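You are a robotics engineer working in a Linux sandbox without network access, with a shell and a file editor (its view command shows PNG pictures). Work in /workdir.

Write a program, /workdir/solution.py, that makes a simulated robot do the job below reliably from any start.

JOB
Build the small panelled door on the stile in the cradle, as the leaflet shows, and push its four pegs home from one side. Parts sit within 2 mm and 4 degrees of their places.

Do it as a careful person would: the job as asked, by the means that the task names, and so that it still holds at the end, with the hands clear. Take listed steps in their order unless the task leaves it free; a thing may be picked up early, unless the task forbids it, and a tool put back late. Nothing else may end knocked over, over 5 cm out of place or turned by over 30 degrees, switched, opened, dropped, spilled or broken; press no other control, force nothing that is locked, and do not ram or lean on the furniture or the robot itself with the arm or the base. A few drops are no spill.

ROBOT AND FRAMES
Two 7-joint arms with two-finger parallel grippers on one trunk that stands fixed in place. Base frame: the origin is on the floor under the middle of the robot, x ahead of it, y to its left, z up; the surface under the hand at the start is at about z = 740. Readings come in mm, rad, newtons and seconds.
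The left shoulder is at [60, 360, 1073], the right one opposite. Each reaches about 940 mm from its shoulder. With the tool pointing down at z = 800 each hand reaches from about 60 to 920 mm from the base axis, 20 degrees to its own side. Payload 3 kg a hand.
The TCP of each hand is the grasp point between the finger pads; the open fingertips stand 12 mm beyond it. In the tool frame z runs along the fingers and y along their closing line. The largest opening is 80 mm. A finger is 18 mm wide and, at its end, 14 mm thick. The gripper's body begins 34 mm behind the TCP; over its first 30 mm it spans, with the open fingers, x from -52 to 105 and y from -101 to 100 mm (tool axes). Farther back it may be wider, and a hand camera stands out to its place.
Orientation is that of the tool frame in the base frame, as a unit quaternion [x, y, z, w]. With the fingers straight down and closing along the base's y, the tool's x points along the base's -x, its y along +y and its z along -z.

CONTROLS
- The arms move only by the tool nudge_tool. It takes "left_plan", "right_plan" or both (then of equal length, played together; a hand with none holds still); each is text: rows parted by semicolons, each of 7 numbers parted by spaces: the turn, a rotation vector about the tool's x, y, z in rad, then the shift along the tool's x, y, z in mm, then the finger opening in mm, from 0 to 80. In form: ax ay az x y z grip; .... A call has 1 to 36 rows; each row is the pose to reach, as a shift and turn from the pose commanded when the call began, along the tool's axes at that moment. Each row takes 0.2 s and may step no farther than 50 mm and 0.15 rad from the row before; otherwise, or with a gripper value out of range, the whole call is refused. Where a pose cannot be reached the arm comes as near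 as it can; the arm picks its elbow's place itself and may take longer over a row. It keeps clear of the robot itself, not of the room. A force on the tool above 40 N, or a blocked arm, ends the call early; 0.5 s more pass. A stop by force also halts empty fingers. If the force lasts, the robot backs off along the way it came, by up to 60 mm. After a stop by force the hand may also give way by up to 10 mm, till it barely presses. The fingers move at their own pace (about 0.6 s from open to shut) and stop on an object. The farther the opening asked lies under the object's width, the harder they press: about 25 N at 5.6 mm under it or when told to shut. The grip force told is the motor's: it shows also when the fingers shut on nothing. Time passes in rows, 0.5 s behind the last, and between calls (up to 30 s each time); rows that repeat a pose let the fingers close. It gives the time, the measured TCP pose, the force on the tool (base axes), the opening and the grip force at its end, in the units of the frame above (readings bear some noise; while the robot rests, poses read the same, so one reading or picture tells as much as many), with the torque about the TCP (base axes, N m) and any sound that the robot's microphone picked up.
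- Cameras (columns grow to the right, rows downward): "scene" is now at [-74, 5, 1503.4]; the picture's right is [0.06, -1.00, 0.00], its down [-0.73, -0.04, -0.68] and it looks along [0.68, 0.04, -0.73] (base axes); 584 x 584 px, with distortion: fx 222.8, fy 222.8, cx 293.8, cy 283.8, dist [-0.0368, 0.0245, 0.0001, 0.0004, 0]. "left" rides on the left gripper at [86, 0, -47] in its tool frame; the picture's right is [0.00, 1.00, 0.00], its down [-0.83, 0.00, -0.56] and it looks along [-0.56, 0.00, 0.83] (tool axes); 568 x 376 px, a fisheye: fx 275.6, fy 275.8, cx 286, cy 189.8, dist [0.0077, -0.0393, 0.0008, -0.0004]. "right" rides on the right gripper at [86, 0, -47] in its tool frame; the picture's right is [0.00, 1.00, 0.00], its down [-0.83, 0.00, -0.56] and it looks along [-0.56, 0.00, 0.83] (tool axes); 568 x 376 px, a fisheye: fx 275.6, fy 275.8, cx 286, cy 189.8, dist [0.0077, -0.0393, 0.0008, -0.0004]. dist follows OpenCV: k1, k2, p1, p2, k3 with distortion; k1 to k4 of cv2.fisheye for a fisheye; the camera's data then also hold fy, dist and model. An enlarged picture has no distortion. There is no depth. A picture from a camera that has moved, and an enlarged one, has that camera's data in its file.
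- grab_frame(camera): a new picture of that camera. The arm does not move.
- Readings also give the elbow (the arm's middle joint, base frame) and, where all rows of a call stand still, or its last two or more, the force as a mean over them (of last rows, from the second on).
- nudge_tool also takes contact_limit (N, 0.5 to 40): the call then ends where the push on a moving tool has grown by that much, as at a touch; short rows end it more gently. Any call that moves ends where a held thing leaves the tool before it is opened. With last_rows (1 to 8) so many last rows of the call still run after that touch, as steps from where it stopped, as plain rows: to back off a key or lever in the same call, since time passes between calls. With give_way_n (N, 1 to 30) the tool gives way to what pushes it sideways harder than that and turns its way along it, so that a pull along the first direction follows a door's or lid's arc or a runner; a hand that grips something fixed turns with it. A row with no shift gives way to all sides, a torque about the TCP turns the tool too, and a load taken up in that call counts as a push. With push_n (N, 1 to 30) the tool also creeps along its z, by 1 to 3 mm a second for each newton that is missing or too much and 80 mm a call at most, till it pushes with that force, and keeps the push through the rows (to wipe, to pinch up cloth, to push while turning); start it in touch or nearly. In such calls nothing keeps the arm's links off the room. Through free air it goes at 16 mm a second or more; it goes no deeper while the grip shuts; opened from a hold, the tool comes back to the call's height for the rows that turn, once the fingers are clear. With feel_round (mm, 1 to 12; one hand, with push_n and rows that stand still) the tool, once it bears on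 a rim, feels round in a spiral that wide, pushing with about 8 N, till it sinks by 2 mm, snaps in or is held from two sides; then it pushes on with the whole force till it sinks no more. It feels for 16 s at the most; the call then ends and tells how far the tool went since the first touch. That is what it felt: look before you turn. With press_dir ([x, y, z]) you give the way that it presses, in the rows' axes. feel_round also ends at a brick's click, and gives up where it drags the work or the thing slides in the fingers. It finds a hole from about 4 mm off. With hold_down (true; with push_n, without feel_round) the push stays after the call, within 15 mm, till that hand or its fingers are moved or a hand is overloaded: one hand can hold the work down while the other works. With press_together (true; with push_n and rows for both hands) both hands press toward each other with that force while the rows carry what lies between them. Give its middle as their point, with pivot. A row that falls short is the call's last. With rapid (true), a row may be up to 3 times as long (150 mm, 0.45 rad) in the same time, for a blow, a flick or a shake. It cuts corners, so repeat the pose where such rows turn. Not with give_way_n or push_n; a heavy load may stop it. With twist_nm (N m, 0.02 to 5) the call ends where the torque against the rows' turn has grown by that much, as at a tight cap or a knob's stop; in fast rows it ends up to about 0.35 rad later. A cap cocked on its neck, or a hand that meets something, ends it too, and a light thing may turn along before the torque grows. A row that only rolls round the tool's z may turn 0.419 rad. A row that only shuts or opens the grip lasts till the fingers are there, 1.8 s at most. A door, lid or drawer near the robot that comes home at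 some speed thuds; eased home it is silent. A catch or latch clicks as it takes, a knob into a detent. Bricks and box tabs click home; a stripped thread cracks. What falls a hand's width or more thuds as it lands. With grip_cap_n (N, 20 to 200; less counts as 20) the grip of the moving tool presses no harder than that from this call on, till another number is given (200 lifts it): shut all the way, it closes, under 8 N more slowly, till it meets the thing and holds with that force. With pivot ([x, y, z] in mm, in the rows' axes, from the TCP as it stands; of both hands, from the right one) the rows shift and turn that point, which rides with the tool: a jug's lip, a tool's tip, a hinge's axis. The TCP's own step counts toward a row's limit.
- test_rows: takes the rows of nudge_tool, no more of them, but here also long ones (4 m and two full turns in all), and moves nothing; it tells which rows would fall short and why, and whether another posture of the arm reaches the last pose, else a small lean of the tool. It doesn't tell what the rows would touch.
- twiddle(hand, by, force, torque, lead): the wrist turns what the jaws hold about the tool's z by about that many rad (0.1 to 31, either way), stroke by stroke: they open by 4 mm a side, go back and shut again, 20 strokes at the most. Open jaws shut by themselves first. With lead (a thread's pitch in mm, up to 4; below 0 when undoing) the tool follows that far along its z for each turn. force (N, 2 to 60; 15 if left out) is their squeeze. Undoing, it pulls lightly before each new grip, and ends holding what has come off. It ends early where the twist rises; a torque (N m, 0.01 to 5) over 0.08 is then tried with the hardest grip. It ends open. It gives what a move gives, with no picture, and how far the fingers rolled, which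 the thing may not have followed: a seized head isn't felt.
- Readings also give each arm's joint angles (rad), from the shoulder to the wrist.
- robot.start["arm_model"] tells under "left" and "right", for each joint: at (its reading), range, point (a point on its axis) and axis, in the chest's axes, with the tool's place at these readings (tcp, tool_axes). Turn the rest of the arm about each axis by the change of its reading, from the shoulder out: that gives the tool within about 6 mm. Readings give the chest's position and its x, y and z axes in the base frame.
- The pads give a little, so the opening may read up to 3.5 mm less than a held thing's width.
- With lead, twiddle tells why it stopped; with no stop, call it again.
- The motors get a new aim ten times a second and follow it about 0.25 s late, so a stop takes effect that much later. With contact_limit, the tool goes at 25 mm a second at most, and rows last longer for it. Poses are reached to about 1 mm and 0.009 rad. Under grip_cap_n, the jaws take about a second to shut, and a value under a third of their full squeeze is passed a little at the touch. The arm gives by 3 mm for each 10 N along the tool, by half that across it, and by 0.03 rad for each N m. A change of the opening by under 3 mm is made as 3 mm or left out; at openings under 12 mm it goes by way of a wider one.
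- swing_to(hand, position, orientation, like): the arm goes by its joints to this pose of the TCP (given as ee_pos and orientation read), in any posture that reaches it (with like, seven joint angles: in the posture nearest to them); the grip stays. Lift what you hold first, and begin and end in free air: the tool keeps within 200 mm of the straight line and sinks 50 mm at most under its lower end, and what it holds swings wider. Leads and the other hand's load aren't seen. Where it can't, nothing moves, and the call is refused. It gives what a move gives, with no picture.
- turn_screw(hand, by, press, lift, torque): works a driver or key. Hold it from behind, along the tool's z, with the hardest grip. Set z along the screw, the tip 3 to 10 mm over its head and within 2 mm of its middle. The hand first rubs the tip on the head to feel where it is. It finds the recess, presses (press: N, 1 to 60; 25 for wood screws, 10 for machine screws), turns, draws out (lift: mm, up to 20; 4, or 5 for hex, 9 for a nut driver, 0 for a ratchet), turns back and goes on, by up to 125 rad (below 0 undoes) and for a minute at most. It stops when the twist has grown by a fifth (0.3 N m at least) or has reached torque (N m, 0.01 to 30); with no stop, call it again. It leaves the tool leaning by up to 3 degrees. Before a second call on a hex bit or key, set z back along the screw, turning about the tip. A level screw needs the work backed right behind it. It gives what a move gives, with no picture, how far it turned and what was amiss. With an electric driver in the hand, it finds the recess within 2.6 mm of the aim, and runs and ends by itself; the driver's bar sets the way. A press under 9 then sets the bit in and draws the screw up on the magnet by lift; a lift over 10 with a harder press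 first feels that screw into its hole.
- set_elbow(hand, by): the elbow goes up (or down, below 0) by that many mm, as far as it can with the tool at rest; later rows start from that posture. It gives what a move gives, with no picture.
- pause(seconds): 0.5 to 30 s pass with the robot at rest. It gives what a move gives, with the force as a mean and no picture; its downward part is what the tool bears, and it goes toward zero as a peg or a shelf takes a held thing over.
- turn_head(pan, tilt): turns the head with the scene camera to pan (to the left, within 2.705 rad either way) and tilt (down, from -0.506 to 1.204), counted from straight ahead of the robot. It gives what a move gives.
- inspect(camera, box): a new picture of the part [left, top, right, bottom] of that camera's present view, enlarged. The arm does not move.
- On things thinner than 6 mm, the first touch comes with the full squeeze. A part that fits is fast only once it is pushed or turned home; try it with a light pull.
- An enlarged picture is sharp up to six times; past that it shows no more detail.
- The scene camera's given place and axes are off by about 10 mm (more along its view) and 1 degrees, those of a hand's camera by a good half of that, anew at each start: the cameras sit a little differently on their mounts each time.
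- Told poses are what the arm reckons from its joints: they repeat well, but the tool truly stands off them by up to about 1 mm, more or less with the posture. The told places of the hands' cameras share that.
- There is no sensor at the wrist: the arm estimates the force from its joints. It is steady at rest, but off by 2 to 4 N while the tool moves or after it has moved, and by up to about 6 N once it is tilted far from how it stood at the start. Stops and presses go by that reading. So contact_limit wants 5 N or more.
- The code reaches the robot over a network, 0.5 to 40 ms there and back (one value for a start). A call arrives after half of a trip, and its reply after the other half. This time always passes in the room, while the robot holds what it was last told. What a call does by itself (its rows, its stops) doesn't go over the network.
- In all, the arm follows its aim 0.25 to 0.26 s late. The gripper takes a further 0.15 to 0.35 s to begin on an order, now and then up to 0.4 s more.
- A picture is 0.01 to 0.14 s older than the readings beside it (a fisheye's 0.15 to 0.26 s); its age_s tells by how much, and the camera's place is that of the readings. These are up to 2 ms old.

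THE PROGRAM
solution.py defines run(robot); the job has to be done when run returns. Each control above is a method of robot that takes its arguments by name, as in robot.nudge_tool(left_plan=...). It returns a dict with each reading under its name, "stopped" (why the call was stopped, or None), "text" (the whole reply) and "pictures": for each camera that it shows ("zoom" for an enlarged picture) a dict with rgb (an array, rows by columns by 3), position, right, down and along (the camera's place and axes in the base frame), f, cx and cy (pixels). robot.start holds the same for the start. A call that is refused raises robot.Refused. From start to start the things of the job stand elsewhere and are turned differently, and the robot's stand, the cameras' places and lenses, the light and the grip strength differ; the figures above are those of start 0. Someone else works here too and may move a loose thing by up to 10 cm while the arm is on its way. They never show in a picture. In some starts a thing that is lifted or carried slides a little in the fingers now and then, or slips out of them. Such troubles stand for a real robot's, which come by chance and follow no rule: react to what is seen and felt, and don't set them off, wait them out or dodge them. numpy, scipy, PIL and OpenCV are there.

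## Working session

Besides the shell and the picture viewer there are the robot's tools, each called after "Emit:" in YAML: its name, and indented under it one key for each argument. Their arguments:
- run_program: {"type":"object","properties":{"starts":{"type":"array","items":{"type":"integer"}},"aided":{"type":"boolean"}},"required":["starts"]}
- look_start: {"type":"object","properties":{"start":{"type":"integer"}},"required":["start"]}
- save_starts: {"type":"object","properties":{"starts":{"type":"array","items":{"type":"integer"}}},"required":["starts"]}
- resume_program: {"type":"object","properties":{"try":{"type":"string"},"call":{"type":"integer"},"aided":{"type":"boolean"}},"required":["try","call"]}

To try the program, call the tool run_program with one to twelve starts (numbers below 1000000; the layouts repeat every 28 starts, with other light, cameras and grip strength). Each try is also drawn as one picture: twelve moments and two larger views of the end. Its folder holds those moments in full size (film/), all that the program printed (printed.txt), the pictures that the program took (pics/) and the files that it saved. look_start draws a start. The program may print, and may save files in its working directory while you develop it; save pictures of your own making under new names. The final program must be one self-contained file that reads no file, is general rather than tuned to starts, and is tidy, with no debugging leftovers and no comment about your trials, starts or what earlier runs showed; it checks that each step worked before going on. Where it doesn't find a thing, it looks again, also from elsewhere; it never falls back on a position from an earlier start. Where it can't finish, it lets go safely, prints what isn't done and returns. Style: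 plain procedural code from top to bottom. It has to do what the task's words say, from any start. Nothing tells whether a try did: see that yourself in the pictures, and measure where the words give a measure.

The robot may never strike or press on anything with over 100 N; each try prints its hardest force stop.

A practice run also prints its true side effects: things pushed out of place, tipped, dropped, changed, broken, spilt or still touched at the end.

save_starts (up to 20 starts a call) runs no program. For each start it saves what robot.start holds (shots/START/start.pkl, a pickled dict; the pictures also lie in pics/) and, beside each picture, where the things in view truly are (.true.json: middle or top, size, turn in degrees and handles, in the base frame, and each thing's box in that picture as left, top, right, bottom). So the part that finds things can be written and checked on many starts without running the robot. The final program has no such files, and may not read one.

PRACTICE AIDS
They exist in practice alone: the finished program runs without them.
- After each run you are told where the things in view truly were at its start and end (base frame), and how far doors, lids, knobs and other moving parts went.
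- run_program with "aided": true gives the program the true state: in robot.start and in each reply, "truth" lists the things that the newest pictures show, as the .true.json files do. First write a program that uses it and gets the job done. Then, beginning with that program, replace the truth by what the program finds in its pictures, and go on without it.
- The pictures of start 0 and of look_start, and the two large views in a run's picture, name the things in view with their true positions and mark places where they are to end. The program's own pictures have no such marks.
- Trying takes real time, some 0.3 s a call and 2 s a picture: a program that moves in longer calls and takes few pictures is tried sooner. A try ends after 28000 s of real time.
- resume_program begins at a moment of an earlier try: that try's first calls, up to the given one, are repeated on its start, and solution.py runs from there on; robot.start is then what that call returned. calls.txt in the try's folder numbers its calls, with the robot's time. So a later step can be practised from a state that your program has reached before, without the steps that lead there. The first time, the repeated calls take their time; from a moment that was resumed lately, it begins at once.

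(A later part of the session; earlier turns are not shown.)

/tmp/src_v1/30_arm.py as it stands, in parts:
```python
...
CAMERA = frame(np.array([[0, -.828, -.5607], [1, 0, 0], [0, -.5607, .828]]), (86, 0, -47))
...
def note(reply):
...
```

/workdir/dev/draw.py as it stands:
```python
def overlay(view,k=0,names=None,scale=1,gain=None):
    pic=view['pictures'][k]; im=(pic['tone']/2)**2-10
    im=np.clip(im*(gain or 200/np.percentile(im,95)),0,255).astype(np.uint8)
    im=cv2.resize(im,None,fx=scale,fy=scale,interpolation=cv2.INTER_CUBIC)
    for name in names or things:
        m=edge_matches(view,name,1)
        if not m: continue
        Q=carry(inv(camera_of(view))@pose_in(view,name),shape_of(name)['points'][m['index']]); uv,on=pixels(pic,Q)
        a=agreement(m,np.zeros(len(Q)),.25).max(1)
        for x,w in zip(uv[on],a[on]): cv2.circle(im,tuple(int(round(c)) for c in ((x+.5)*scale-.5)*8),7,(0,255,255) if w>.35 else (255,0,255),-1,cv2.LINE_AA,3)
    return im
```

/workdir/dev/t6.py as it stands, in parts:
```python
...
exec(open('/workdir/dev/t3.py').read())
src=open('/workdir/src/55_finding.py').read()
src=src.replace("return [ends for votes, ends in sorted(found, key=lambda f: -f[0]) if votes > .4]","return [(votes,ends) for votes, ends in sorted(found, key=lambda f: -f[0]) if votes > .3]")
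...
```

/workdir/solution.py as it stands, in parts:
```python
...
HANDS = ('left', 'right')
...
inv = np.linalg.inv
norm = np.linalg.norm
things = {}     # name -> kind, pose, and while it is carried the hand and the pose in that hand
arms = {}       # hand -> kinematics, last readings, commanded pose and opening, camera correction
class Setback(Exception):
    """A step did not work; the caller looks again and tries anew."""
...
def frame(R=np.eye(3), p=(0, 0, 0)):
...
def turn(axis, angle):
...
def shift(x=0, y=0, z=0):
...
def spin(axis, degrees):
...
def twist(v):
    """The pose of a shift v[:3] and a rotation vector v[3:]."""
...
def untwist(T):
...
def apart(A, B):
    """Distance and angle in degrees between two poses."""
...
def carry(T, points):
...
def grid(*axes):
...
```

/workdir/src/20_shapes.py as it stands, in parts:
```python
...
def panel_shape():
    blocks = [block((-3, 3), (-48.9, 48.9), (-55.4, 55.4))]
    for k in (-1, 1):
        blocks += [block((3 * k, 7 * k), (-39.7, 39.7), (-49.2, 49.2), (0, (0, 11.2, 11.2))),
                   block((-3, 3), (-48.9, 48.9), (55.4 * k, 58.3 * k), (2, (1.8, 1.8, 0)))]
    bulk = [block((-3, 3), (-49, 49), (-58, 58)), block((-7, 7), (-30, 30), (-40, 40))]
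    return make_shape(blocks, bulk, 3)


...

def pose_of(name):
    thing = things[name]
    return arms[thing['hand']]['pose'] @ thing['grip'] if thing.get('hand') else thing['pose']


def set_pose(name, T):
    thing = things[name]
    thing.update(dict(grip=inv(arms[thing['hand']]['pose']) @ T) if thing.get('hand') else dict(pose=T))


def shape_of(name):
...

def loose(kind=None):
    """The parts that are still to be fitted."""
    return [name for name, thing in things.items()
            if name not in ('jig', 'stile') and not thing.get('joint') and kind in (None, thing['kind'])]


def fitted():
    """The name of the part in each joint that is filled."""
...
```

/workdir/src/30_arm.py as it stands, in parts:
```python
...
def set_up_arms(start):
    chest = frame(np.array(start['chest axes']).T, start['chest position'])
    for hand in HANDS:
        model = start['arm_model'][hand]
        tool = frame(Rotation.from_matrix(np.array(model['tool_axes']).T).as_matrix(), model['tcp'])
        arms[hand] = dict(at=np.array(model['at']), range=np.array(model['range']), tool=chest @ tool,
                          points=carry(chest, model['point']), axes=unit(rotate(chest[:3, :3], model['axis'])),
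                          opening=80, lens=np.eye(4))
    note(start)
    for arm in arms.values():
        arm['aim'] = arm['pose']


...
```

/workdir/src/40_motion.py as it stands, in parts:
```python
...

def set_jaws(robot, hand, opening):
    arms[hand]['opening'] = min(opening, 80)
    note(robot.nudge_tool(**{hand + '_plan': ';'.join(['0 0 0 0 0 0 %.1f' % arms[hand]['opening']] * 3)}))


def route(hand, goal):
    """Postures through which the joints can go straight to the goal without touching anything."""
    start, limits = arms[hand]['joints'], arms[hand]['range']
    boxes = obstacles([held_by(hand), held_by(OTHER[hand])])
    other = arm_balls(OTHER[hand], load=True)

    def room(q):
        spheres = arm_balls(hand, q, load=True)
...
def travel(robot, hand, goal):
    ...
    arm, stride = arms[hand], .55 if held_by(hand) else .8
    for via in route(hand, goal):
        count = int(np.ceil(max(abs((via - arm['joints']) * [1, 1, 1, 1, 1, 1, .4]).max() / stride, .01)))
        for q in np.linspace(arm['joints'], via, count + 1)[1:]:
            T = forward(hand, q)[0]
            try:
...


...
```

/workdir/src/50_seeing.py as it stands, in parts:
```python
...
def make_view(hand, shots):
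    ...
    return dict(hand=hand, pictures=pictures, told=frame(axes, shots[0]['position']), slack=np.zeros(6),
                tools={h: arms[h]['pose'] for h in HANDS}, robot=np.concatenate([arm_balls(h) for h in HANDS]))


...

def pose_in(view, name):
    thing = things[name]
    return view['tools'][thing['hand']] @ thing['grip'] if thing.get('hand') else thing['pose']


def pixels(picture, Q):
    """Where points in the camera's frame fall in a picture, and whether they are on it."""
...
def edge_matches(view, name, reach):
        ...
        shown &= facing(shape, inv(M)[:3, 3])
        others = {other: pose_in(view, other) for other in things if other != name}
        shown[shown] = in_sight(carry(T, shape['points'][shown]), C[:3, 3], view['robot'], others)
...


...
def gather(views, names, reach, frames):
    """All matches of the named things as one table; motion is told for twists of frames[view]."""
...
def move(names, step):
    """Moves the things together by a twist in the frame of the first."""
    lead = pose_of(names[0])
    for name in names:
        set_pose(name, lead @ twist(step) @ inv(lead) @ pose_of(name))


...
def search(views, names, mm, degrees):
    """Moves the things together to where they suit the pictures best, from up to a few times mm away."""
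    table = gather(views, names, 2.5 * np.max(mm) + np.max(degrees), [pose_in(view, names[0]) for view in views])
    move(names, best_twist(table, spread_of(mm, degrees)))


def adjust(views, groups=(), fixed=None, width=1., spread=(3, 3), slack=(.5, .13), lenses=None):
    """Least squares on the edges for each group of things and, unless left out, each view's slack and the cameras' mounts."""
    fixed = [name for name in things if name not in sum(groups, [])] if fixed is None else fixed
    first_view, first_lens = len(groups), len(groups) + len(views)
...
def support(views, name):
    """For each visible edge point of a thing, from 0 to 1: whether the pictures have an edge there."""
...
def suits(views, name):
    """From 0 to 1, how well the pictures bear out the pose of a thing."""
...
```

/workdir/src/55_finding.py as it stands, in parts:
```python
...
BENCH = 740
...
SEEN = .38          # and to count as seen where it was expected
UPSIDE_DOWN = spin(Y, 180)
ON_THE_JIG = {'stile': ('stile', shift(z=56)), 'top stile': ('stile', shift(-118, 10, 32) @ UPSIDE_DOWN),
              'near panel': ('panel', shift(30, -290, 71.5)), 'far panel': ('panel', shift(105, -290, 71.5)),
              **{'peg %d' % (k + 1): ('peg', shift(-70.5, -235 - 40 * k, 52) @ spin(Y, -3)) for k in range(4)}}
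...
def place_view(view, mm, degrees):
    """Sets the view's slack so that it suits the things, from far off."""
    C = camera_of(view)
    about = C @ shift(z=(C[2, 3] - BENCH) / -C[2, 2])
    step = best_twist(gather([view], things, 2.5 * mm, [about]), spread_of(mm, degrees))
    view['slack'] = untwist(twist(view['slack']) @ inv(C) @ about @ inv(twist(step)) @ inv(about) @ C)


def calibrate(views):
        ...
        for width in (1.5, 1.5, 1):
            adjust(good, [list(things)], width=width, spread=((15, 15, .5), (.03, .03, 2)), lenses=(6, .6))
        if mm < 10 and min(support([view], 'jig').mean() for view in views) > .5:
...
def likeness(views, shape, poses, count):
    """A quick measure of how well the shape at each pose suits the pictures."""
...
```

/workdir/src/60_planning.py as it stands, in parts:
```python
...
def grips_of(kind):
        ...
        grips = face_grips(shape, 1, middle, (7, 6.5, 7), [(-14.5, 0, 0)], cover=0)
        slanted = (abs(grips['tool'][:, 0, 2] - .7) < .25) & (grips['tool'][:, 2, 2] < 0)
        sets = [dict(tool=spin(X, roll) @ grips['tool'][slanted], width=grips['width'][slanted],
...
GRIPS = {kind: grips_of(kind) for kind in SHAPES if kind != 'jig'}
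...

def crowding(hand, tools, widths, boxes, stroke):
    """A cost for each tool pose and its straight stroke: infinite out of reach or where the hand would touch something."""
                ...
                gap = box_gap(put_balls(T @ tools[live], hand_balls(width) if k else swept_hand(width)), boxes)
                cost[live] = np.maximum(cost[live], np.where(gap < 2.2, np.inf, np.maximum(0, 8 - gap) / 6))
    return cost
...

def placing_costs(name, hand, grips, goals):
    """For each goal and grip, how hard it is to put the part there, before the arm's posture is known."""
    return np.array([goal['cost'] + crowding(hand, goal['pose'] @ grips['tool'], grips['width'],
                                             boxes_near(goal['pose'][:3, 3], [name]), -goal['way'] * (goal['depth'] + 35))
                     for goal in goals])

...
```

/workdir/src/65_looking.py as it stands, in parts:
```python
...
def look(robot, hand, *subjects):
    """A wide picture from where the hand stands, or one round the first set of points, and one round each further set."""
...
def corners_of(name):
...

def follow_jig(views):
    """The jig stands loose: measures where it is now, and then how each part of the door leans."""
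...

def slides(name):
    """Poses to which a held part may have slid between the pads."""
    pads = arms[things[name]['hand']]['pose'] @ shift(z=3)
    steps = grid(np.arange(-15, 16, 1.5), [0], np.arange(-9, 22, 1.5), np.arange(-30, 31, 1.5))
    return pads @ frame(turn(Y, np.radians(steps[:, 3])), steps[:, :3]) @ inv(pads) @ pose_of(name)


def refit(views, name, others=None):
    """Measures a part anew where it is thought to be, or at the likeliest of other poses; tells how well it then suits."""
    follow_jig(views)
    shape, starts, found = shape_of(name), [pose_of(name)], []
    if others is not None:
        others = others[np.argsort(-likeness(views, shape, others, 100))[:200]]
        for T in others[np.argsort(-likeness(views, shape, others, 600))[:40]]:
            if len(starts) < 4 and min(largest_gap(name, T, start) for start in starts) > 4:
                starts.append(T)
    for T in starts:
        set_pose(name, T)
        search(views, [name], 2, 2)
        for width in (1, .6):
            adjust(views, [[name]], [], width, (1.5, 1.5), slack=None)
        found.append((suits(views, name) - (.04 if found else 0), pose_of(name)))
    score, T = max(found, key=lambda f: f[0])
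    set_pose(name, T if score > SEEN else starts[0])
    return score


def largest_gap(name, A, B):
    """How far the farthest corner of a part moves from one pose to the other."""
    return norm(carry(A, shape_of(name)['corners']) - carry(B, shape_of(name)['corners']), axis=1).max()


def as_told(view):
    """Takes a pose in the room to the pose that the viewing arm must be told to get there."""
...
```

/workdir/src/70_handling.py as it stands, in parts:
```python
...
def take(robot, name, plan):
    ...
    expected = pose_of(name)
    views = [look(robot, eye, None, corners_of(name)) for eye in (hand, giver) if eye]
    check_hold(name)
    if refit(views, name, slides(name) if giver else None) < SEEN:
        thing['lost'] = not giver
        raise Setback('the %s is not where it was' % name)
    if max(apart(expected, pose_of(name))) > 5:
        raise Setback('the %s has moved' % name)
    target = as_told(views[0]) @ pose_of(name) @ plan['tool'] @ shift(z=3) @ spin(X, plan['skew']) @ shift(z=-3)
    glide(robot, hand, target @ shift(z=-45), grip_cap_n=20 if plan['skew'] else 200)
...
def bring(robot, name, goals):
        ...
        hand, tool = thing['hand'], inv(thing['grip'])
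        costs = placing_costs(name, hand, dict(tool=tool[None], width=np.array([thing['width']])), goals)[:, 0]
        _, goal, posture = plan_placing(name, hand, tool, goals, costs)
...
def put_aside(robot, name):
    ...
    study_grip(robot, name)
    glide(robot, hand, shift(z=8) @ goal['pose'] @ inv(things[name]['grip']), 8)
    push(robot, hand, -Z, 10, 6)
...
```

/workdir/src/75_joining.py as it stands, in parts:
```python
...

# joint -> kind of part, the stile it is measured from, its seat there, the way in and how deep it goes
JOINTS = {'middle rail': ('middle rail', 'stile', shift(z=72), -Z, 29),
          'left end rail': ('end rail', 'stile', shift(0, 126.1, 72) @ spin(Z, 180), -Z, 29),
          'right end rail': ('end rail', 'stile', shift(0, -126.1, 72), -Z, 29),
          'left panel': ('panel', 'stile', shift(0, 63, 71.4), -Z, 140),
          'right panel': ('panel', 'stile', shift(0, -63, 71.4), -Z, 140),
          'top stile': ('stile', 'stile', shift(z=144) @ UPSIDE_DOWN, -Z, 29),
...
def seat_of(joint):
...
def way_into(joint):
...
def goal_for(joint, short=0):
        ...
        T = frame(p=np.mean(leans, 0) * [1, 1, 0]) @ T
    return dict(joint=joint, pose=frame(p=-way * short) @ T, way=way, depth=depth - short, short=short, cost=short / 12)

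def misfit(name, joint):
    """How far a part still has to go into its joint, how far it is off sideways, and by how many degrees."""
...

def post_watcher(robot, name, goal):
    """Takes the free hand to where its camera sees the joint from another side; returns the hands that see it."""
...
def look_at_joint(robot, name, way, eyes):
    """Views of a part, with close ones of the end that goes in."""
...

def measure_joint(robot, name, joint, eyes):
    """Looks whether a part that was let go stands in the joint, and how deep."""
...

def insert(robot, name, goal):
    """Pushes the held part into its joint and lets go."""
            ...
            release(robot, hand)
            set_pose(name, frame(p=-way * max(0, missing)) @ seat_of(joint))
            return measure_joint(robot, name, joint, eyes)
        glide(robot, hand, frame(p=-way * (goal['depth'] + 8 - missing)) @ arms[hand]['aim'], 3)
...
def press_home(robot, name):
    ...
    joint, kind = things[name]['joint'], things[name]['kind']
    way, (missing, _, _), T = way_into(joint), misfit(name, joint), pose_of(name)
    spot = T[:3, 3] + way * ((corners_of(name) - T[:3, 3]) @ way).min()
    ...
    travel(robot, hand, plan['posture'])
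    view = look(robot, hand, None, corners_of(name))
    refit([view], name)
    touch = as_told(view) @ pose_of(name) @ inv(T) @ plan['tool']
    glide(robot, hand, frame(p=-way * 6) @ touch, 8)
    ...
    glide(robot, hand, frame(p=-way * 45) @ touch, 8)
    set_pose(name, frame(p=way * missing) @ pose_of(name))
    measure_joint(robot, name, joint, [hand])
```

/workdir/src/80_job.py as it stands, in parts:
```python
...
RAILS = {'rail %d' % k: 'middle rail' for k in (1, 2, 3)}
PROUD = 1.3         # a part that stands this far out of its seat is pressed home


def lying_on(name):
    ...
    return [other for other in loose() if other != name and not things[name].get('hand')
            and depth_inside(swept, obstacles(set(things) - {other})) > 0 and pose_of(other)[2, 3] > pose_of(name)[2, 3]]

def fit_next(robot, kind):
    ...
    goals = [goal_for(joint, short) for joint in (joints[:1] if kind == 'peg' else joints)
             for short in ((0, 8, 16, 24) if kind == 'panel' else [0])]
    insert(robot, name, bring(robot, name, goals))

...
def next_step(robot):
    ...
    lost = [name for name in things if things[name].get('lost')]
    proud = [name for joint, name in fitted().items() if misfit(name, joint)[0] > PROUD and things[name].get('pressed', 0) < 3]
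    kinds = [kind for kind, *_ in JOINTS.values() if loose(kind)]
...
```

View /tmp/m.jpg

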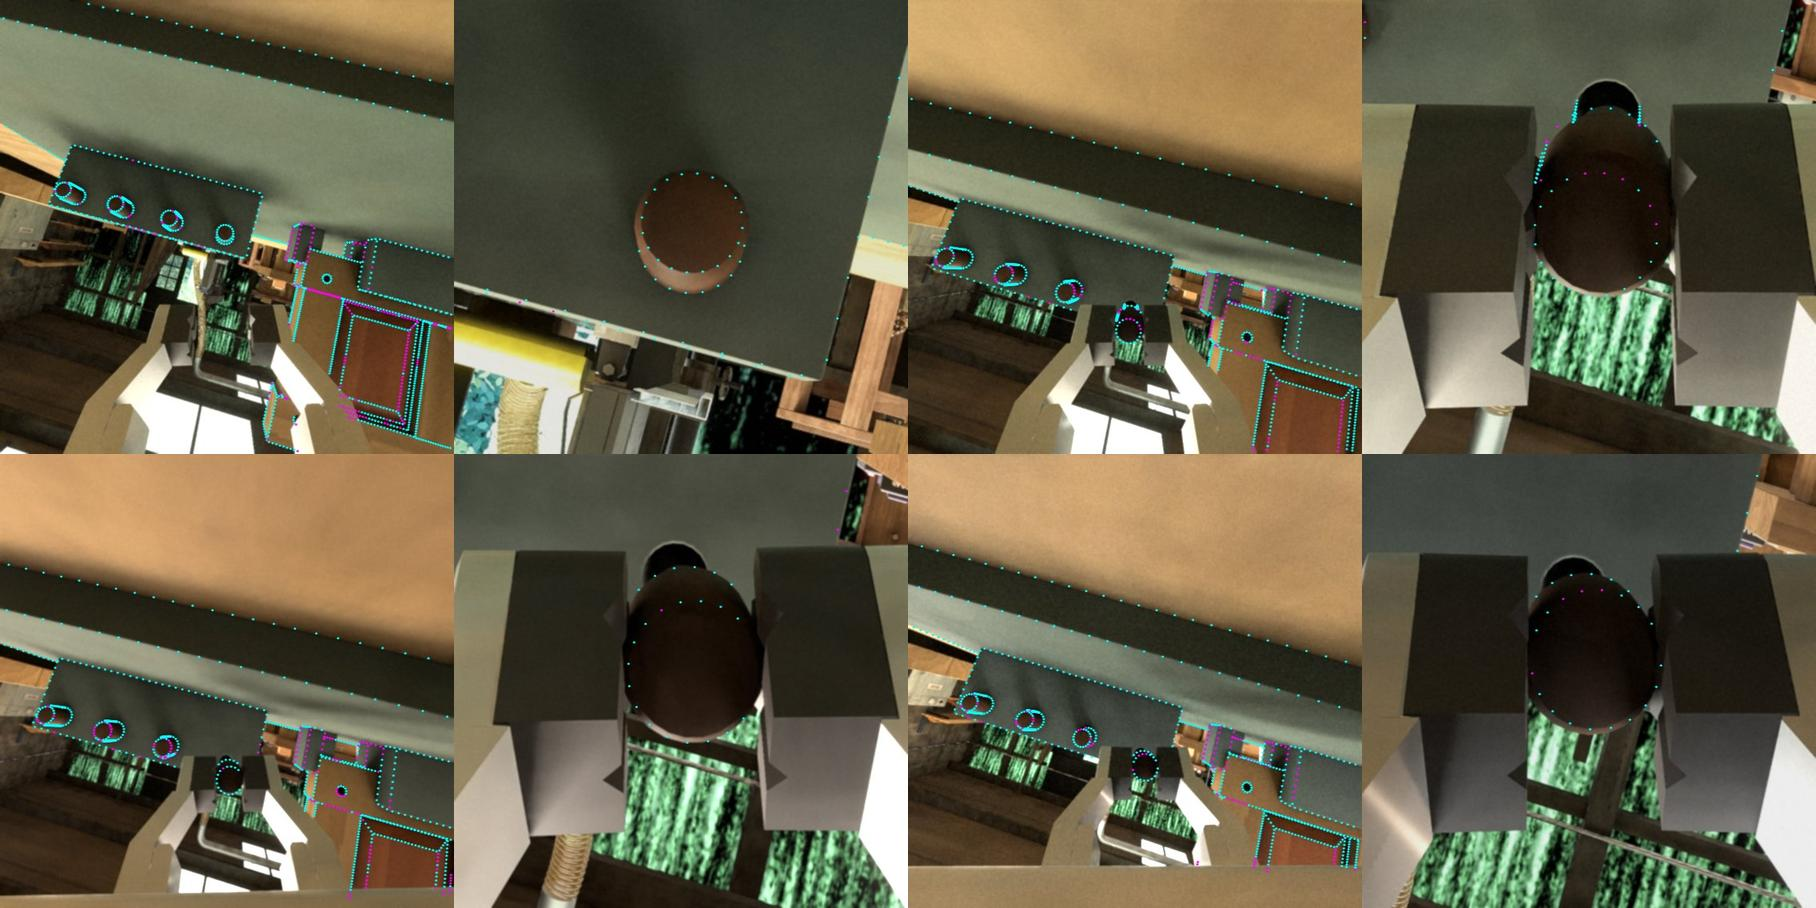

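```bash
cd /workdir; for s in 0 2 3; do echo == $s; grep -v "step\|votes" runs/016_start$s/printed.txt | grep -B4 -A7 "TEXT stopped"  | cut -c1-160; done; echo; for s in 0 2 3 5 7; do grep "take\|put aside\|press" runs/016_start$s/printed.txt | awk '{printf "%s ", substr($0,12,200)}' | sed -E 's/tcp in part \[[^]]*\] z \[[^]]*\] from//g; s/end rail|middle rail//g; s/take //g; s/None//g; s/\.0//g; s/skew 0//g; s/ +/ /g'; echo; done
```

```text
== 0
[ 933 453]  refit v37 far panel score 0.49 n [20, 300] moved [-1.66 -0.68  1.25  0.16 -0.56  0.09] at [787.4  42.3 869.4] gap None
[ 933 453] SEATED far panel left panel [2.7  1.62 0.56] jig [788.55 -20.44  -0.08]
[ 933 453] press far panel [2.7  1.62 0.56]
[ 937 455]  gap left 5.8 F [-1.3 -0.1  1.9]
[ 940 456]    TEXT stopped (left hand): the held thing left the tool; the commanded pose is now the measured one
the left arm stopped on its way: stopped (left hand): the held thing left the tool; the commanded pose is now the measured one
[ 940 456] press far panel [2.7  1.62 0.56]
[ 942 457]  gap left 0.0 F [-1.2  1.8  0.9]
[ 947 462]  refit v38 far panel score 0.72 n [361] moved [ 1.88  0.27 -0.69 -0.16  0.52 -0.21] at [789.3  42.6 868.7] gap None
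[ 954 464]  push left asked 24.7 went 7.7 limit 28 True F [-1.6  3.4 25.1]
[ 963 469]  refit v39 far panel score 0.75 n [362] moved [-0.06 -0.03  2.99  0.03 -0.03  0.08] at [789.2  42.5 869. ] gap None
[ 963 469] SEATED far panel left panel [1.82 0.75 0.14] jig [789.12 -19.82   0.06]
== 2
[ 131  70]  pick_out rail 3 0.68 [740.27 419.84 759.41]
[ 132  70] take rail 2 middle rail left w 40.0 skew 0 tcp in part [-9.  0. -0.] z [-0.  0. -1.] from None
[ 150  76]  refit v1 rail 2 score 0.88 n [277] moved [ 0.3  -0.27 -0.3   0.02  0.34  0.  ] at [798.9 215.9 762.2] gap None
[ 156  79]  gap left 39.2 F [-0.3 -1.1  1.8]
[ 160  80]    TEXT stopped in row 13 (left hand): the held thing left the tool; the commanded pose is now the measured one
[ 160  80]    short left [-0.15 -0.1  -0.5   0.22 -0.06  0.04] F [-0.1  0.5  0.4]
the rail 2 slipped out of the jaws
[ 208 112]  pick_out rail 2 0.73 [799.07 216.09 762.59]
[ 208 112] take rail 2 middle rail left w 40.0 skew 0 tcp in part [-9.  0. -0.] z [-0.  0. -1.] from None
[ 222 118]  refit v2 rail 2 score 0.85 n [281] moved [ 0.27 -0.35 -0.17  0.02  0.3  -0.26] at [799.3 215.7 762.3] gap None
[ 229 121]  gap left 39.2 F [-0.1 -0.1  1.6]
[ 238 125]  refit v3 rail 2 score 0.78 n [253] moved [-0.06 -0.23  0.19  0.03 -0.43  0.06] at [799.5 216.1 822.8] gap 39.2
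== 3
[ 392 203]  refit v13 rail 3 score 0.88 n [314] moved [-0.8  -0.03  0.06  0.07 -0.26 -0.14] at [831.7 175.3 763.6] gap None
[ 398 206]  gap left 39.4 F [-0.5  0.8  2.2]
[ 408 210]  refit v14 rail 3 score 0.82 n [273] moved [ 1.1   0.19 -0.77  0.2   0.33  0.15] at [832.5 175.1 822.6] gap 39.4
[ 420 214]    TEXT heard: thud
[ 420 214]    TEXT stopped (left hand): the held thing left the tool; the commanded pose is now the measured one
the left arm stopped on its way: stopped (left hand): the held thing left the tool; the commanded pose is now the measured one
[ 421 215]  gap left 0.0 F [ 0.6 -3.9  2.3]
the rail 3 slipped out of the jaws
[ 467 246]  pick_out rail 3 0.73 [757.75 215.17 791.06]
[ 468 246] take rail 3 end rail left w 40.0 skew 0 tcp in part [ -0.9    0.   -19.22] z [-0.21  0.   -0.98] from None
[ 482 252]  refit v15 rail 3 score 0.78 n [282] moved [-0.87 -0.82 -0.75  0.13 -0.    0.07] at [758.8 215.9 791.4] gap None
[ 489 255]  gap left 40.1 F [ 1.9 -0.4  1.5]

put aside rail 2 rail 2 left w 40 rail 3 left w 40 rail 1 left w 40 rail 2 left w 40 near panel panel right w 14 press near panel [2.15 1.21 0.83] far panel panel right w 14 skew -9 far panel panel left w 14 right far panel panel right w 14 left far panel panel left w 14 right press far panel [2.7 1.62 0.56] press far panel [2.7 1.62 0.56] press far panel [1.82 0.75 0.14] top stile stile right w 22 peg 1 peg right w 13 put aside peg 1 
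rail 2 left w 40 rail 2 left w 40 rail 1 left w 40 rail 3 left w 40 near panel panel right w 14 press near panel [1.95 1.12 0.86] press near panel [1.73 1.26 0.32] far panel panel right w 14 skew 12 far panel panel left w 14 right top stile stile right w 22 peg 1 peg right w 13 put aside peg 1 
rail 2 left w 40 rail 1 left w 22 rail 1 right w 22 left rail 3 left w 40 rail 3 left w 40 near panel panel right w 14 far panel panel right w 14 skew 12 far panel panel left w 14 right top stile stile right w 22 peg 1 peg right w 13 put aside peg 1 
rail 1 left w 40 rail 2 left w 40 rail 3 left w 40 near panel panel right w 14 press near panel [2.68 1.95 0.62] press near panel [2.39 1.81 0.97] press near panel [2.48 1.8 0.91] far panel panel right w 14 skew 12 far panel panel left w 14 right top stile stile left w 22 peg 1 peg left w 13 peg 2 peg left w 13 peg 3 peg right w 13 peg 4 peg right w 13 put aside peg 4 
put aside rail 1 rail 1 left w 40 put aside rail 2 rail 2 left w 40 rail 3 left w 40 rail 1 left w 40 rail 2 left w 40 rail 2 right w 40 left rail 2 left w 22 right near panel panel right w 14 press near panel [2.64 1.91 0.75] press near panel [4.73 1.42 0.92] press near panel [6.31 2.17 0.88] far panel panel right w 14 skew 12 far panel panel left w 14 right top stile stile left w 22 peg 1 peg left w 13 put aside peg 1 
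```

```bash
cd /workdir; grep "near panel" runs/016_start5/printed.txt | cut -c1-150; python3 - <<'EOF'
from PIL import Image
import glob
f=sorted(glob.glob('/workdir/runs/016_start5/v*near_panel.jpg'))
a=Image.open(f[3]); b=Image.open(f[-4]); print(f[3],f[-4],a.size,b.size)
M=Image.new('RGB',(1700,850)); M.paste(a.crop((1704,0,2272,568)).resize((850,850),Image.LANCZOS),(0,0)); M.paste(b.crop((b.width-568,0,b.width,568)).resize((850,850),Image.LANCZOS),(850,0)); M.save('/tmp/m.jpg',quality=90)
EOF
```

```text
[ 573 296] take near panel panel right w 14.0 skew 0 tcp in part [ 0.  -1.5 36.6] z [-0.    0.5  -0.87] from None
[ 581 302]  refit v22 near panel score 0.82 n [325] moved [ 0.26 -0.91  0.48  0.   -0.08 -0.09] at [ 819.7 -211.3  811.6] gap None
[ 599 309]  refit v23 near panel score 0.88 n [154] moved [ 0.21  0.57  0.26  0.61 -0.34 -0.02] at [ 819.8 -210.9  871.6] gap 13.6
[ 604 311] insert near panel right panel right short 8 z [-0.    0.49 -0.87]
[ 622 322]  refit v24 near panel score 0.53 n [152, 485] moved [-0.04  0.65  0.78 -0.58  0.14 -0.16] at [ 790.4   17.1 1042.5] gap 13.6
[ 638 331]  refit v25 near panel score 0.56 n [152, 483] moved [-0.15  0.39 -0.27 -0.03  0.04  0.05] at [ 789.2   16.2 1011.9] gap 13.6
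[ 683 345]  refit v26 near panel score 0.54 n [19, 345] moved [-1.88  0.84  2.75 -0.4  -0.61 -0.24] at [787.1  17.3 869.3] gap None
[ 683 345] SEATED near panel right panel [2.68 1.95 0.62] jig [789.33  79.84   0.01]
[ 683 345] press near panel [2.68 1.95 0.62]
[ 696 354]  refit v27 near panel score 0.60 n [326] moved [ 0.85  0.89  1.14  0.04 -0.05  0.34] at [788.   18.2 870.5] gap None
[ 715 361]  refit v28 near panel score 0.64 n [296] moved [0.34 0.17 1.32 0.81 1.17 0.38] at [788.3  18.4 869.1] gap None
[ 715 361] SEATED near panel right panel [2.39 1.81 0.97] jig [789.4   79.92   0.01]
[ 715 361] press near panel [2.39 1.81 0.97]
[ 719 366]  refit v29 near panel score 0.61 n [295] moved [ 0.13 -0.13  0.05 -0.06  0.01 -0.04] at [788.4  18.2 869.2] gap None
[ 737 373]  refit v30 near panel score 0.63 n [296] moved [ 0.04 -0.15  2.51  0.06 -0.09 -0.04] at [788.5  18.1 869.3] gap None
[ 737 373] SEATED near panel right panel [2.48 1.8  0.91] jig [789.62  79.6   -0.  ]
[ 737 373] press near panel [2.48 1.8  0.91]
[ 742 378]  refit v31 near panel score 0.60 n [295] moved [-0.13  0.1   0.07 -0.03  0.05  0.01] at [788.4  18.2 869.4] gap None
[ 757 385]  refit v32 near panel score 0.62 n [296] moved [ 0.12 -0.26  2.31 -0.02 -0.02 -0.06] at [788.5  17.9 869.2] gap None
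[ 757 385] SEATED near panel right panel [2.37 1.64 0.84] jig [789.55  79.57  -0.01]
[1296 740] near panel right panel [1.21 0.51 0.66]
/workdir/runs/016_start5/v025_near_panel.jpg /workdir/runs/016_start5/v029_near_panel.jpg (2272, 568) (1136, 568)
```

View /tmp/m.jpg

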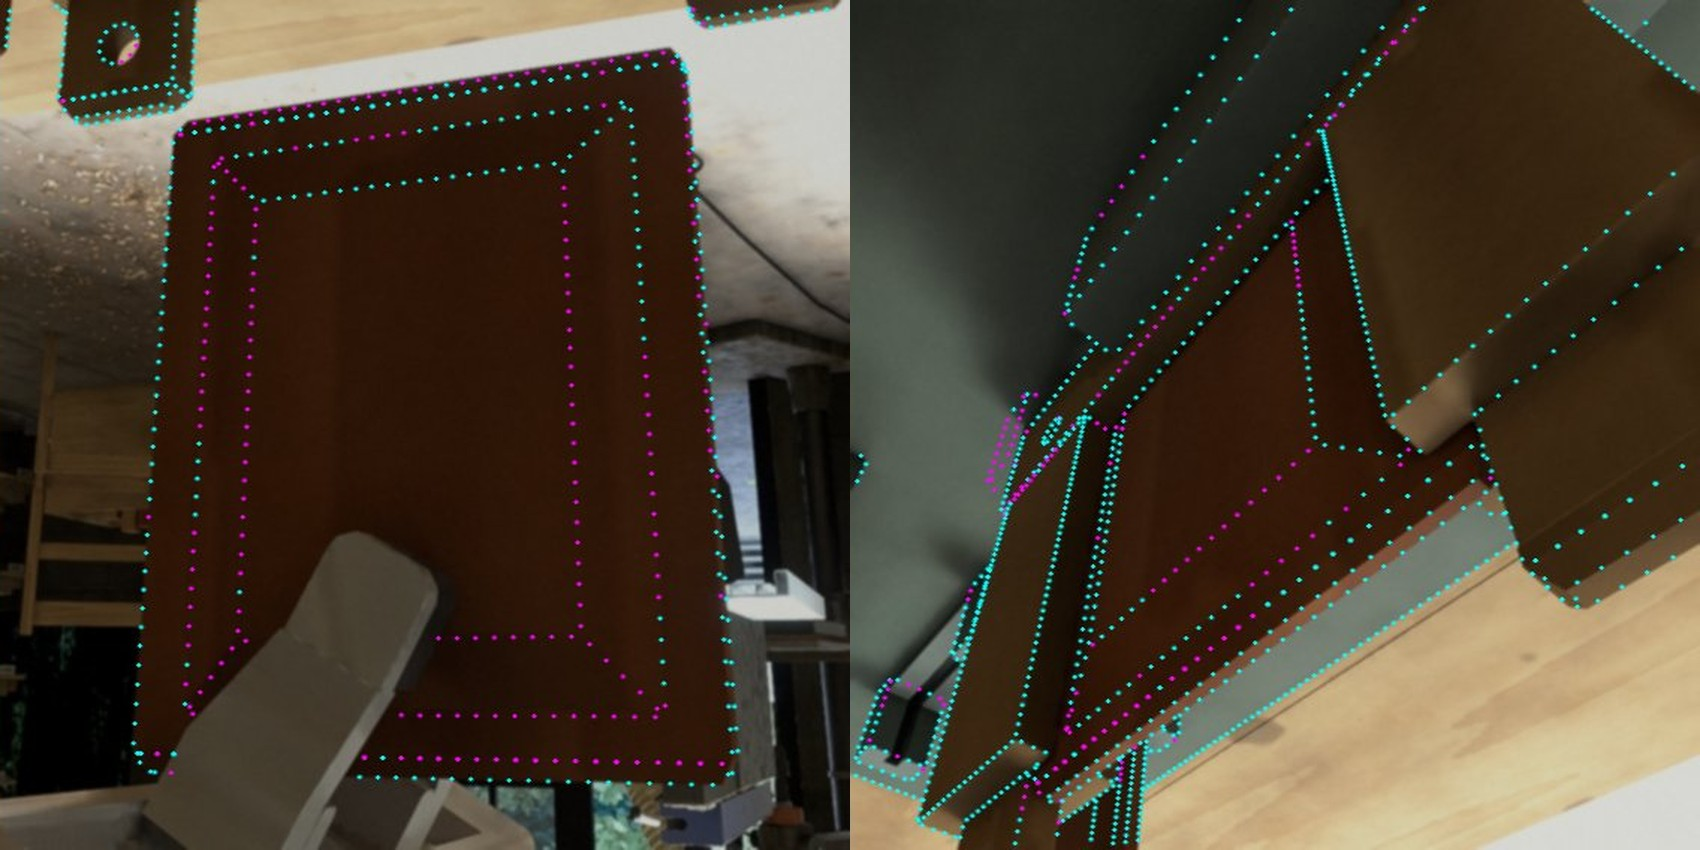

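```bash
cd /workdir; python3 - <<'EOF'
def sub(p,*pairs):
    p='/workdir/src/'+p; s=open(p).read()
    for a,b in zip(pairs[::2],pairs[1::2]):
        assert a in s,(p,a)
        s=s.replace(a,b)
    open(p,'w').write(s)
def cut(p,a,b,new):
    p='/workdir/src/'+p; s=open(p).read(); i=s.index(a); j=s.index(b,i) if b else len(s)
    open(p,'w').write(s[:i]+new+s[j:])
open('/workdir/dev/ed.py','w').write('''
def sub(p,*pairs):
    p='/workdir/'+(p if '/' in p else 'src/'+p); s=open(p).read()
    for a,b in zip(pairs[::2],pairs[1::2]):
        assert a in s,(p,a)
        s=s.replace(a,b)
    open(p,'w').write(s)
def cut(p,a,b,new):
    p='/workdir/'+(p if '/' in p else 'src/'+p); s=open(p).read(); i=s.index(a); j=s.index(b,i) if b else len(s)
    open(p,'w').write(s[:i]+new+s[j:])
''')
sub('20_shapes.py','(55.4 * k, 58.3 * k)','(55.4 * k, 58.5 * k)',
"def pose_of(name):\n    thing = things[name]\n    return arms[thing['hand']]['pose'] @ thing['grip']",
'''def tool_of(hand):
    """Where the tool truly stands: the pose told, put right by what its camera last saw."""
    return arms[hand]['pose'] @ arms[hand]['error']


def pose_of(name):
    thing = things[name]
    return tool_of(thing['hand']) @ thing['grip']''',
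"inv(arms[thing['hand']]['pose']) @ T","inv(tool_of(thing['hand'])) @ T")
sub('30_arm.py',"opening=80, lens=np.eye(4))","opening=80, lens=np.eye(4), error=np.eye(4))")
sub('40_motion.py',"    for via in route(hand, goal):\n","    arm['error'] = np.eye(4)\n    for via in route(hand, goal):\n")
cut('40_motion.py','def set_jaws','def route','''def set_jaws(robot, hand, opening):
    """Opens or shuts the jaws and waits till they stand still."""
    arm = arms[hand]
    arm['opening'] = min(opening, 80)
    for _ in range(4):
        before = arm['gap']
        note(robot.nudge_tool(**{hand + '_plan': ';'.join(['0 0 0 0 0 0 %.1f' % arm['opening']] * 3)}))
        if min(abs(arm['gap'] - before), abs(arm['gap'] - arm['opening'])) < 1:
            break


''')
sub('50_seeing.py',"""                tools={h: arms[h]['pose'] for h in HANDS}, robot=""","                robot=",
"""def pose_in(view, name):
    thing = things[name]
    return view['tools'][thing['hand']] @ thing['grip'] if thing.get('hand') else thing['pose']


""","",
"pose_in(view, name)","pose_of(name)","pose_in(view, other)","pose_of(other)",
"[pose_in(view, names[0]) for view in views]","[pose_of(names[0])] * len(views)","pose_in(view, names[0])","pose_of(names[0])",
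"slack=(.5, .13), lenses=None","slack=(1.2, .22), lenses=None",
"fixed = [name for name in things if name not in sum(groups, [])] if fixed is None else fixed","fixed = [name for name in standing() if name not in sum(groups, [])] if fixed is None else fixed")
sub('20_shapes.py','def loose(','''def standing():
    """The things that are in no hand, and whose place is known."""
    return [name for name, thing in things.items() if not thing.get('hand') and not thing.get('lost')]


def loose(''')
sub('55_finding.py',"gather([view], things, 2.5 * mm, [about])","gather([view], standing(), 2.5 * mm, [about])",
"    about = C @ shift(z=(C[2, 3] - BENCH) / -C[2, 2])\n","    about = C @ shift(z=min(500, (C[2, 3] - BENCH - 20) / max(-C[2, 2], .3)))\n",
"(.03, .03, 2)), lenses=","(.03, .03, 2)), slack=(.5, .13), lenses=")
cut('65_looking.py','def follow_jig','def slides','''def view_suits(view):
    votes = np.concatenate([support([view], name) for name in standing()])
    return votes.sum() / (len(votes) + 150)


def settle(views):
    """Places each view by the things it shows, follows the jig, which stands loose, and measures how the door's parts lean."""
    jig, door = pose_of('jig'), ['stile'] + list(fitted().values())
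    set_pose('stile', jig @ ON_THE_JIG['stile'][1])
    for joint in [joint for joint in JOINTS if joint in fitted()]:
        set_pose(fitted()[joint], frame(p=-way_into(joint) * things[fitted()[joint]]['proud']) @ seat_of(joint))
    for view in views:
        found = []
        for mm in (0, 2.5, 7):
            if max(found, default=[0])[0] < (.62 if mm < 5 else .42):
                view['slack'] = np.zeros(6)
                if mm:
                    place_view(view, mm, .25)
                adjust([view], width=1.2, slack=(1.2 + mm / 2, .22))
                found.append((view_suits(view) - mm / 80, list(view['slack'])))
        view['slack'] = np.array(max(found)[1])
    riders = [name for name in standing() if abs(carry(inv(jig), pose_of(name)[:3, 3])[:2] / (170, 430)).max() < 1]
    adjust(views, [riders], spread=((.6, .6, .1), (.005, .005, .06)))
    adjust(views, [[name] for name in door], width=.7, spread=(.3, .3))
    for view in views:
        mount = CAMERA @ arms[view['hand']]['lens']
        arms[view['hand']]['error'] = mount @ twist(view['slack']) @ inv(mount)


''')
cut('65_looking.py','def slides','def largest_gap','''def slides(name):
    """Poses to which a held part may have slid between the pads, as changes in its own frame."""
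    pads = inv(things[name]['grip']) @ shift(z=3)
    reach = min(1, shape_of(name)['radius'] / 60)
    steps = grid(np.arange(-15, 16, 1.5) * reach, [0], np.arange(-9, 22, 1.5) * reach, np.arange(-30, 31, 1.5))
    return pads @ frame(turn(Y, np.radians(steps[:, 3])), steps[:, :3]) @ inv(pads)


def refit(views, name, changes=None, mm=2, degrees=2):
    """Measures a part anew where it is thought to be, or after the likeliest of the changes; tells how well it then suits."""
    settle(views)
    shape, starts, found = shape_of(name), [pose_of(name)], []
    if changes is not None:
        others = pose_of(name) @ changes
        others = others[np.argsort(-likeness(views, shape, others, 100))[:200]]
        for T in others[np.argsort(-likeness(views, shape, others, 600))[:40]]:
            if len(starts) < 4 and min(largest_gap(name, T, start) for start in starts) > 3:
                starts.append(T)
    for T in starts:
        set_pose(name, T)
        search(views, [name], mm, degrees)
        for width in (1, .6):
            adjust(views, [[name]], [], width, (mm * .7, degrees * .7), slack=None)
        found.append((suits(views, name) - (.05 if found else 0), pose_of(name)))
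    score, T = max(found, key=lambda f: f[0])
    set_pose(name, T if score > SEEN else starts[0])
    return score


''')
cut('65_looking.py','def as_told',None,'''def as_told(hand, T):
    """The pose that the arm must be told for its tool to stand at T."""
    return T @ inv(arms[hand]['error'])


''')
sub('70_handling.py',"views = [look(robot, eye, None, corners_of(name)) for eye in (hand, giver) if eye]","view = look(robot, hand, None, corners_of(name))",
"refit(views, name, slides(name) if giver else None)","refit([view], name, slides(name) if giver else None, 2.5 if giver else 2)",
"as_told(views[0]) @ pose_of(name) @ plan['tool'] @ shift(z=3) @ spin(X, plan['skew']) @ shift(z=-3)","as_told(hand, pose_of(name) @ plan['tool'] @ shift(z=3) @ spin(X, plan['skew']) @ shift(z=-3))",
"if max(apart(expected, pose_of(name))) > 5:","if max(apart(expected, pose_of(name))) > 6:",
"shift(z=8) @ goal['pose'] @ inv(things[name]['grip']), 8)","as_told(hand, shift(z=8) @ goal['pose'] @ inv(things[name]['grip'])), 8)",
"width=np.array([thing['width']])), goals)[:, 0]","width=np.array([thing['width']])), goals, .8)[:, 0]")
sub('60_planning.py',"def crowding(hand, tools, widths, boxes, stroke):","def crowding(hand, tools, widths, boxes, stroke, margin=2.2):",
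"np.where(gap < 2.2,","np.where(gap < margin,",
"def placing_costs(name, hand, grips, goals):","def placing_costs(name, hand, grips, goals, margin=2.2):",
"-goal['way'] * (goal['depth'] + 35))\n                     for goal in goals])","-goal['way'] * (goal['depth'] + 35), margin)\n                     for goal in goals]).reshape(len(goals), len(grips['width']))",
"(grips['tool'][:, 2, 2] < 0)","(grips['tool'][:, 2, 2] < 0) & (grips['tool'][:, 2, 0] > 0)")
# joints move ahead of the looking section
s=open('/workdir/src/75_joining.py').read()
i=s.index('# joint -> kind'); j=s.index('def post_watcher')
block=s[i:j].replace('71.4','71.5')
open('/workdir/src/75_joining.py','w').write(s[:i]+s[j:])
open('/workdir/src/25_door.py','w').write('# ---------------------------------------------------------------- the door\n\nUPSIDE_DOWN = spin(Y, 180)\n'+block)
sub('55_finding.py',"UPSIDE_DOWN = spin(Y, 180)\n","")
cut('75_joining.py','def measure_joint','def insert','''def measure_joint(robot, name, joint, eyes, missing):
    """Looks whether a part that was let go stands in the joint, and how far it stands proud."""
    thing, way, depth = things[name], way_into(joint), JOINTS[joint][4]
    thing.update(joint=joint, proud=max(0, missing), pose=frame(p=-way * max(0, missing)) @ seat_of(joint))
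    inward = way @ thing['pose'][:3, :3]
    changes = frame(p=inward * (thing['proud'] - np.arange(0, depth, .7))[:, None])
    views = look_at_joint(robot, name, way, eyes)
    if refit(views, name, changes, .4 + abs(inward), 2 if thing['kind'] == 'peg' else .5) < SEEN:
        thing.update(joint=None, lost=True)
        raise Setback('the %s does not stand in its joint' % name)
    thing['proud'] = max(0, misfit(name, joint)[0])


''')
sub('75_joining.py',"""            set_pose(name, frame(p=-way * max(0, missing)) @ seat_of(joint))
            return measure_joint(robot, name, joint, eyes)""","""            return measure_joint(robot, name, joint, eyes, missing + goal['short'] * (things[name]['kind'] == 'peg'))""",
"""    set_pose(name, frame(p=way * missing) @ pose_of(name))
    measure_joint(robot, name, joint, [hand])""","""    measure_joint(robot, name, joint, [hand], 0)""",
"way, (missing, _, _), T = way_into(joint), misfit(name, joint), pose_of(name)","way, missing, T = way_into(joint), things[name]['proud'], pose_of(name)",
"""    view = look(robot, hand, None, corners_of(name))
    refit([view], name)
    touch = as_told(view) @ pose_of(name) @ inv(T) @ plan['tool']""","""    settle([look(robot, hand, None, corners_of(name))])
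    touch = as_told(hand, frame(p=pose_of(name)[:3, 3] - T[:3, 3]) @ plan['tool'])""")
sub('80_job.py',"PROUD = 1.3         # a part that stands this far out of its seat is pressed home\n","PROUD = {'panel': 3, 'stile': 1.1, 'peg': 1.1}      # a part that stands farther out of its seat is pressed home\nSHORT = {'panel': (0, 8, 16, 24), 'peg': (0, 3, 6, 10)}     # how early the jaws may let go where they have no room\n",
"    proud = [name for joint, name in fitted().items() if misfit(name, joint)[0] > PROUD and things[name].get('pressed', 0) < 3]",
"    proud = [name for name in fitted().values()\n             if things[name]['proud'] > PROUD.get(things[name]['kind'], 1.5) and things[name].get('pressed', 0) < 3]",
"""
             for short in ((0, 8, 16, 24) if kind == 'panel' else [0])]""",""" for short in SHORT.get(kind, [0])]""")
sub('25_door.py',"cost=short / 12)","cost=short / 12 + .5 * (short > 0))")
EOF
cat > dev/debug.py <<'EOF'


import time, os, pickle, traceback, copy, builtins
from PIL import Image
np.set_printoptions(precision=2,suppress=True,linewidth=170)
_t0=time.time(); _n=[0]; _calls=[0]; _rt=[0]; _shots=[0]; _log=open('log.txt','w'); _sets=[]; _refits=[]
def say(*a): builtins.print('[%4.0f %3d]'%(time.time()-_t0,_calls[0]),*a,flush=True,file=_log)
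def print(*a): say('!!!',*a); _sets.append(' '.join(map(str,a))[:70])
def pv(T): return untwist(T)*[1,1,1,57.3,57.3,57.3]
def save_sheet(ims,tag):
    _n[0]+=1; M=np.concatenate(ims,1); Image.fromarray(M).save('v%03d_%s.jpg'%(_n[0],tag.replace(' ','_')),quality=80); return _n[0]
def wrap(fn,after=None,before=None):
    f=globals()[fn]
    def g(*a,**k):
        b=before(*a,**k) if before else None
        r=f(*a,**k)
        if after: after(r,b,*a,**k)
        return r
    globals()[fn]=g
def _mv(r,b,hand,shots): r['shots']=list(range(_shots[0]-len(shots),_shots[0]))
wrap('make_view',_mv)
def bare(views): return [{k:copy.deepcopy(x) for k,x in v.items() if k!='pictures'} for v in views]
def _pre(views,name,changes=None,*a):
    _refits.append(dict(things=copy.deepcopy(things),arms=copy.deepcopy(arms),views=bare(views),name=name,changes=None if changes is None else len(changes),args=a))
    return pose_of(name)
def _refit(r,b,views,name,*a,**k):
    n=save_sheet([overlay(v,i) for v in views for i in range(min(2,len(v['pictures'])))],name)
    say(' refit v%d'%n,name,'score %.2f'%r,'n',[len(support([v],name)) for v in views],'moved',np.round(pv(inv(b)@pose_of(name)),1),'at',np.round(pose_of(name)[:3,3],1),
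        'views',np.array([view_suits(v) for v in views]),np.round([norm(v['slack'][:3]) for v in views],1),*(['gap',arms[things[name]['hand']]['gap']] if things[name].get('hand') else []))
wrap('refit',_refit,_pre)
wrap('take',None,lambda robot,name,plan: say('take',name,things[name]['kind'],plan['hand'],'w',plan['width'],'skew',plan['skew'],'tcp in part',plan['tool'][:3,3],'z',(pose_of(name)@plan['tool'])[:3,2],'from',things[name].get('hand')))
wrap('set_jaws',lambda r,b,robot,hand,o: o==0 and say(' gap',hand,arms[hand]['gap']))
wrap('push',lambda r,b,robot,hand,way,d,f: say(' push',hand,'asked %.1f went %.1f'%(d,(arms[hand]['pose'][:3,3]-b)@way),'limit',f,r,'F',arms[hand]['force']),lambda robot,hand,*a: arms[hand]['pose'][:3,3])
wrap('insert',None,lambda robot,name,goal: say('insert',name,goal.get('joint'),things[name]['hand'],'short',goal['short'],'z',arms[things[name]['hand']]['pose'][:3,2]))
wrap('put_aside',None,lambda robot,name: say('put aside',name))
wrap('weigh_rails',lambda *a: say(' votes',{n:(t['kind'][:3],np.round(t['votes']-t['votes'].max()).tolist()) for n,t in things.items() if 'rail' in n and not t.get('joint')}))
wrap('pick_out',lambda r,b,views,name,*a: say(' pick_out',name,'%.2f'%r,pose_of(name)[:3,3] if name in things else ''))
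wrap('calibrate',lambda r,b,views: say('calibrated',r,pv(pose_of('jig')),[pv(arms[h]['lens']) for h in HANDS],np.array([support([v],'jig').mean() for v in views])))
wrap('measure_joint',lambda r,b,robot,name,joint,*a: say('SEATED',name,joint,np.array(misfit(name,joint)),'jig',pv(pose_of('jig'))[[0,1,2,5]]))
wrap('press_home',None,lambda robot,name: say('press',name,things[name]['proud']))
def _save(robot):
    pickle.dump((things,arms),open('state_%d.pkl'%_calls[0],'wb')); say('--- step')
wrap('next_step',None,_save)
class Spy:
    def __init__(s,r): s.r=r; s.start=r.start; s.Refused=r.Refused
    def __getattr__(s,k):
        f=getattr(s.r,k)
        def g(**kw):
            t=time.time(); rep=f(**kw); _calls[0]+=1; _rt[0]+=time.time()-t; _shots[0]+=k=='inspect'
            for l in rep.get('text','').split('\n'):
                if any(w in l.lower() for w in ('heard','stopped','short')) and 'as was asked' not in l: say('   TEXT',k,l[:160])
            return rep
        return g
_run=run
def run(robot):
    try: _run(Spy(robot))
    except Exception: say(traceback.format_exc()); _sets.append(traceback.format_exc()[-300:])
    say('end; robot time',round(_rt[0]))
    pickle.dump(_refits,open('refits.pkl','wb'))
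    builtins.print('fitted',len(fitted()),'proud',[round(float(things[n]['proud']),1) for n in fitted().values()],_sets[-6:],len(_sets))
EOF
sed -i 's/pose_in(view,name)/pose_of(name)/' dev/draw.py; ./build.sh; python3 -c "
exec(open('/workdir/solution.py').read()); builtins.print('ok',{k:len(v['cost']) for k,v in GRIPS.items()}, GRIPS['peg']['tool'][:,:3,2], GRIPS['peg']['tool'][:,:3,0])"; rm -f log.txt; cat dev/t3.py | head -20
```

```text
ok {'middle rail': 788, 'end rail': 788, 'stile': 288, 'panel': 192, 'peg': 9} [[ 0.87  0.   -0.5 ]
 [ 0.71  0.   -0.71]
 [ 0.5   0.   -0.87]
 [ 0.87 -0.13 -0.48]
 [ 0.71 -0.18 -0.68]
 [ 0.5  -0.22 -0.84]
 [ 0.87  0.13 -0.48]
 [ 0.71  0.18 -0.68]
 [ 0.5   0.22 -0.84]] [[ 0.5   0.    0.87]
 [ 0.71  0.    0.71]
 [ 0.87  0.    0.5 ]
 [ 0.5   0.22  0.84]
 [ 0.71  0.18  0.68]
 [ 0.87  0.13  0.48]
 [ 0.5  -0.22  0.84]
 [ 0.71 -0.18  0.68]
 [ 0.87 -0.13  0.48]]
exec(open('/workdir/dev/off.py').read())
def loadcal(s):
    truth,J,views=load(s)
    th,ar,sl=pickle.load(open('/workdir/data/cal%d.pkl'%s,'rb')); things.update(th)
    for h in HANDS: arms[h]['lens']=ar[h]['lens']
    for v,x in zip(views,sl): v['slack']=x
    return truth,J,views
if __name__=='__main__':
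  for s in range(14):
    truth,J,views=loadcal(s); t=time.time()
    V=views[2:6]; c=carry(J,(0,340,0))
    E=straight_edges(V,c,330,26); t1=time.time()-t
    F=candidates(V,'middle rail',c,330)
    R=np.array([x['centre'] for x in truth if 'rail' in x['name']])
    print(s,len(E),sum(not is_explained(e,things) for e in E),'%.1f %.1f'%(t1,time.time()-t),' '.join('%.2f:%d(%.0f)'%(sc,norm(R-T[:3,3],axis=1).argmin(),norm(R-T[:3,3],axis=1).min()) for sc,T in F))
```

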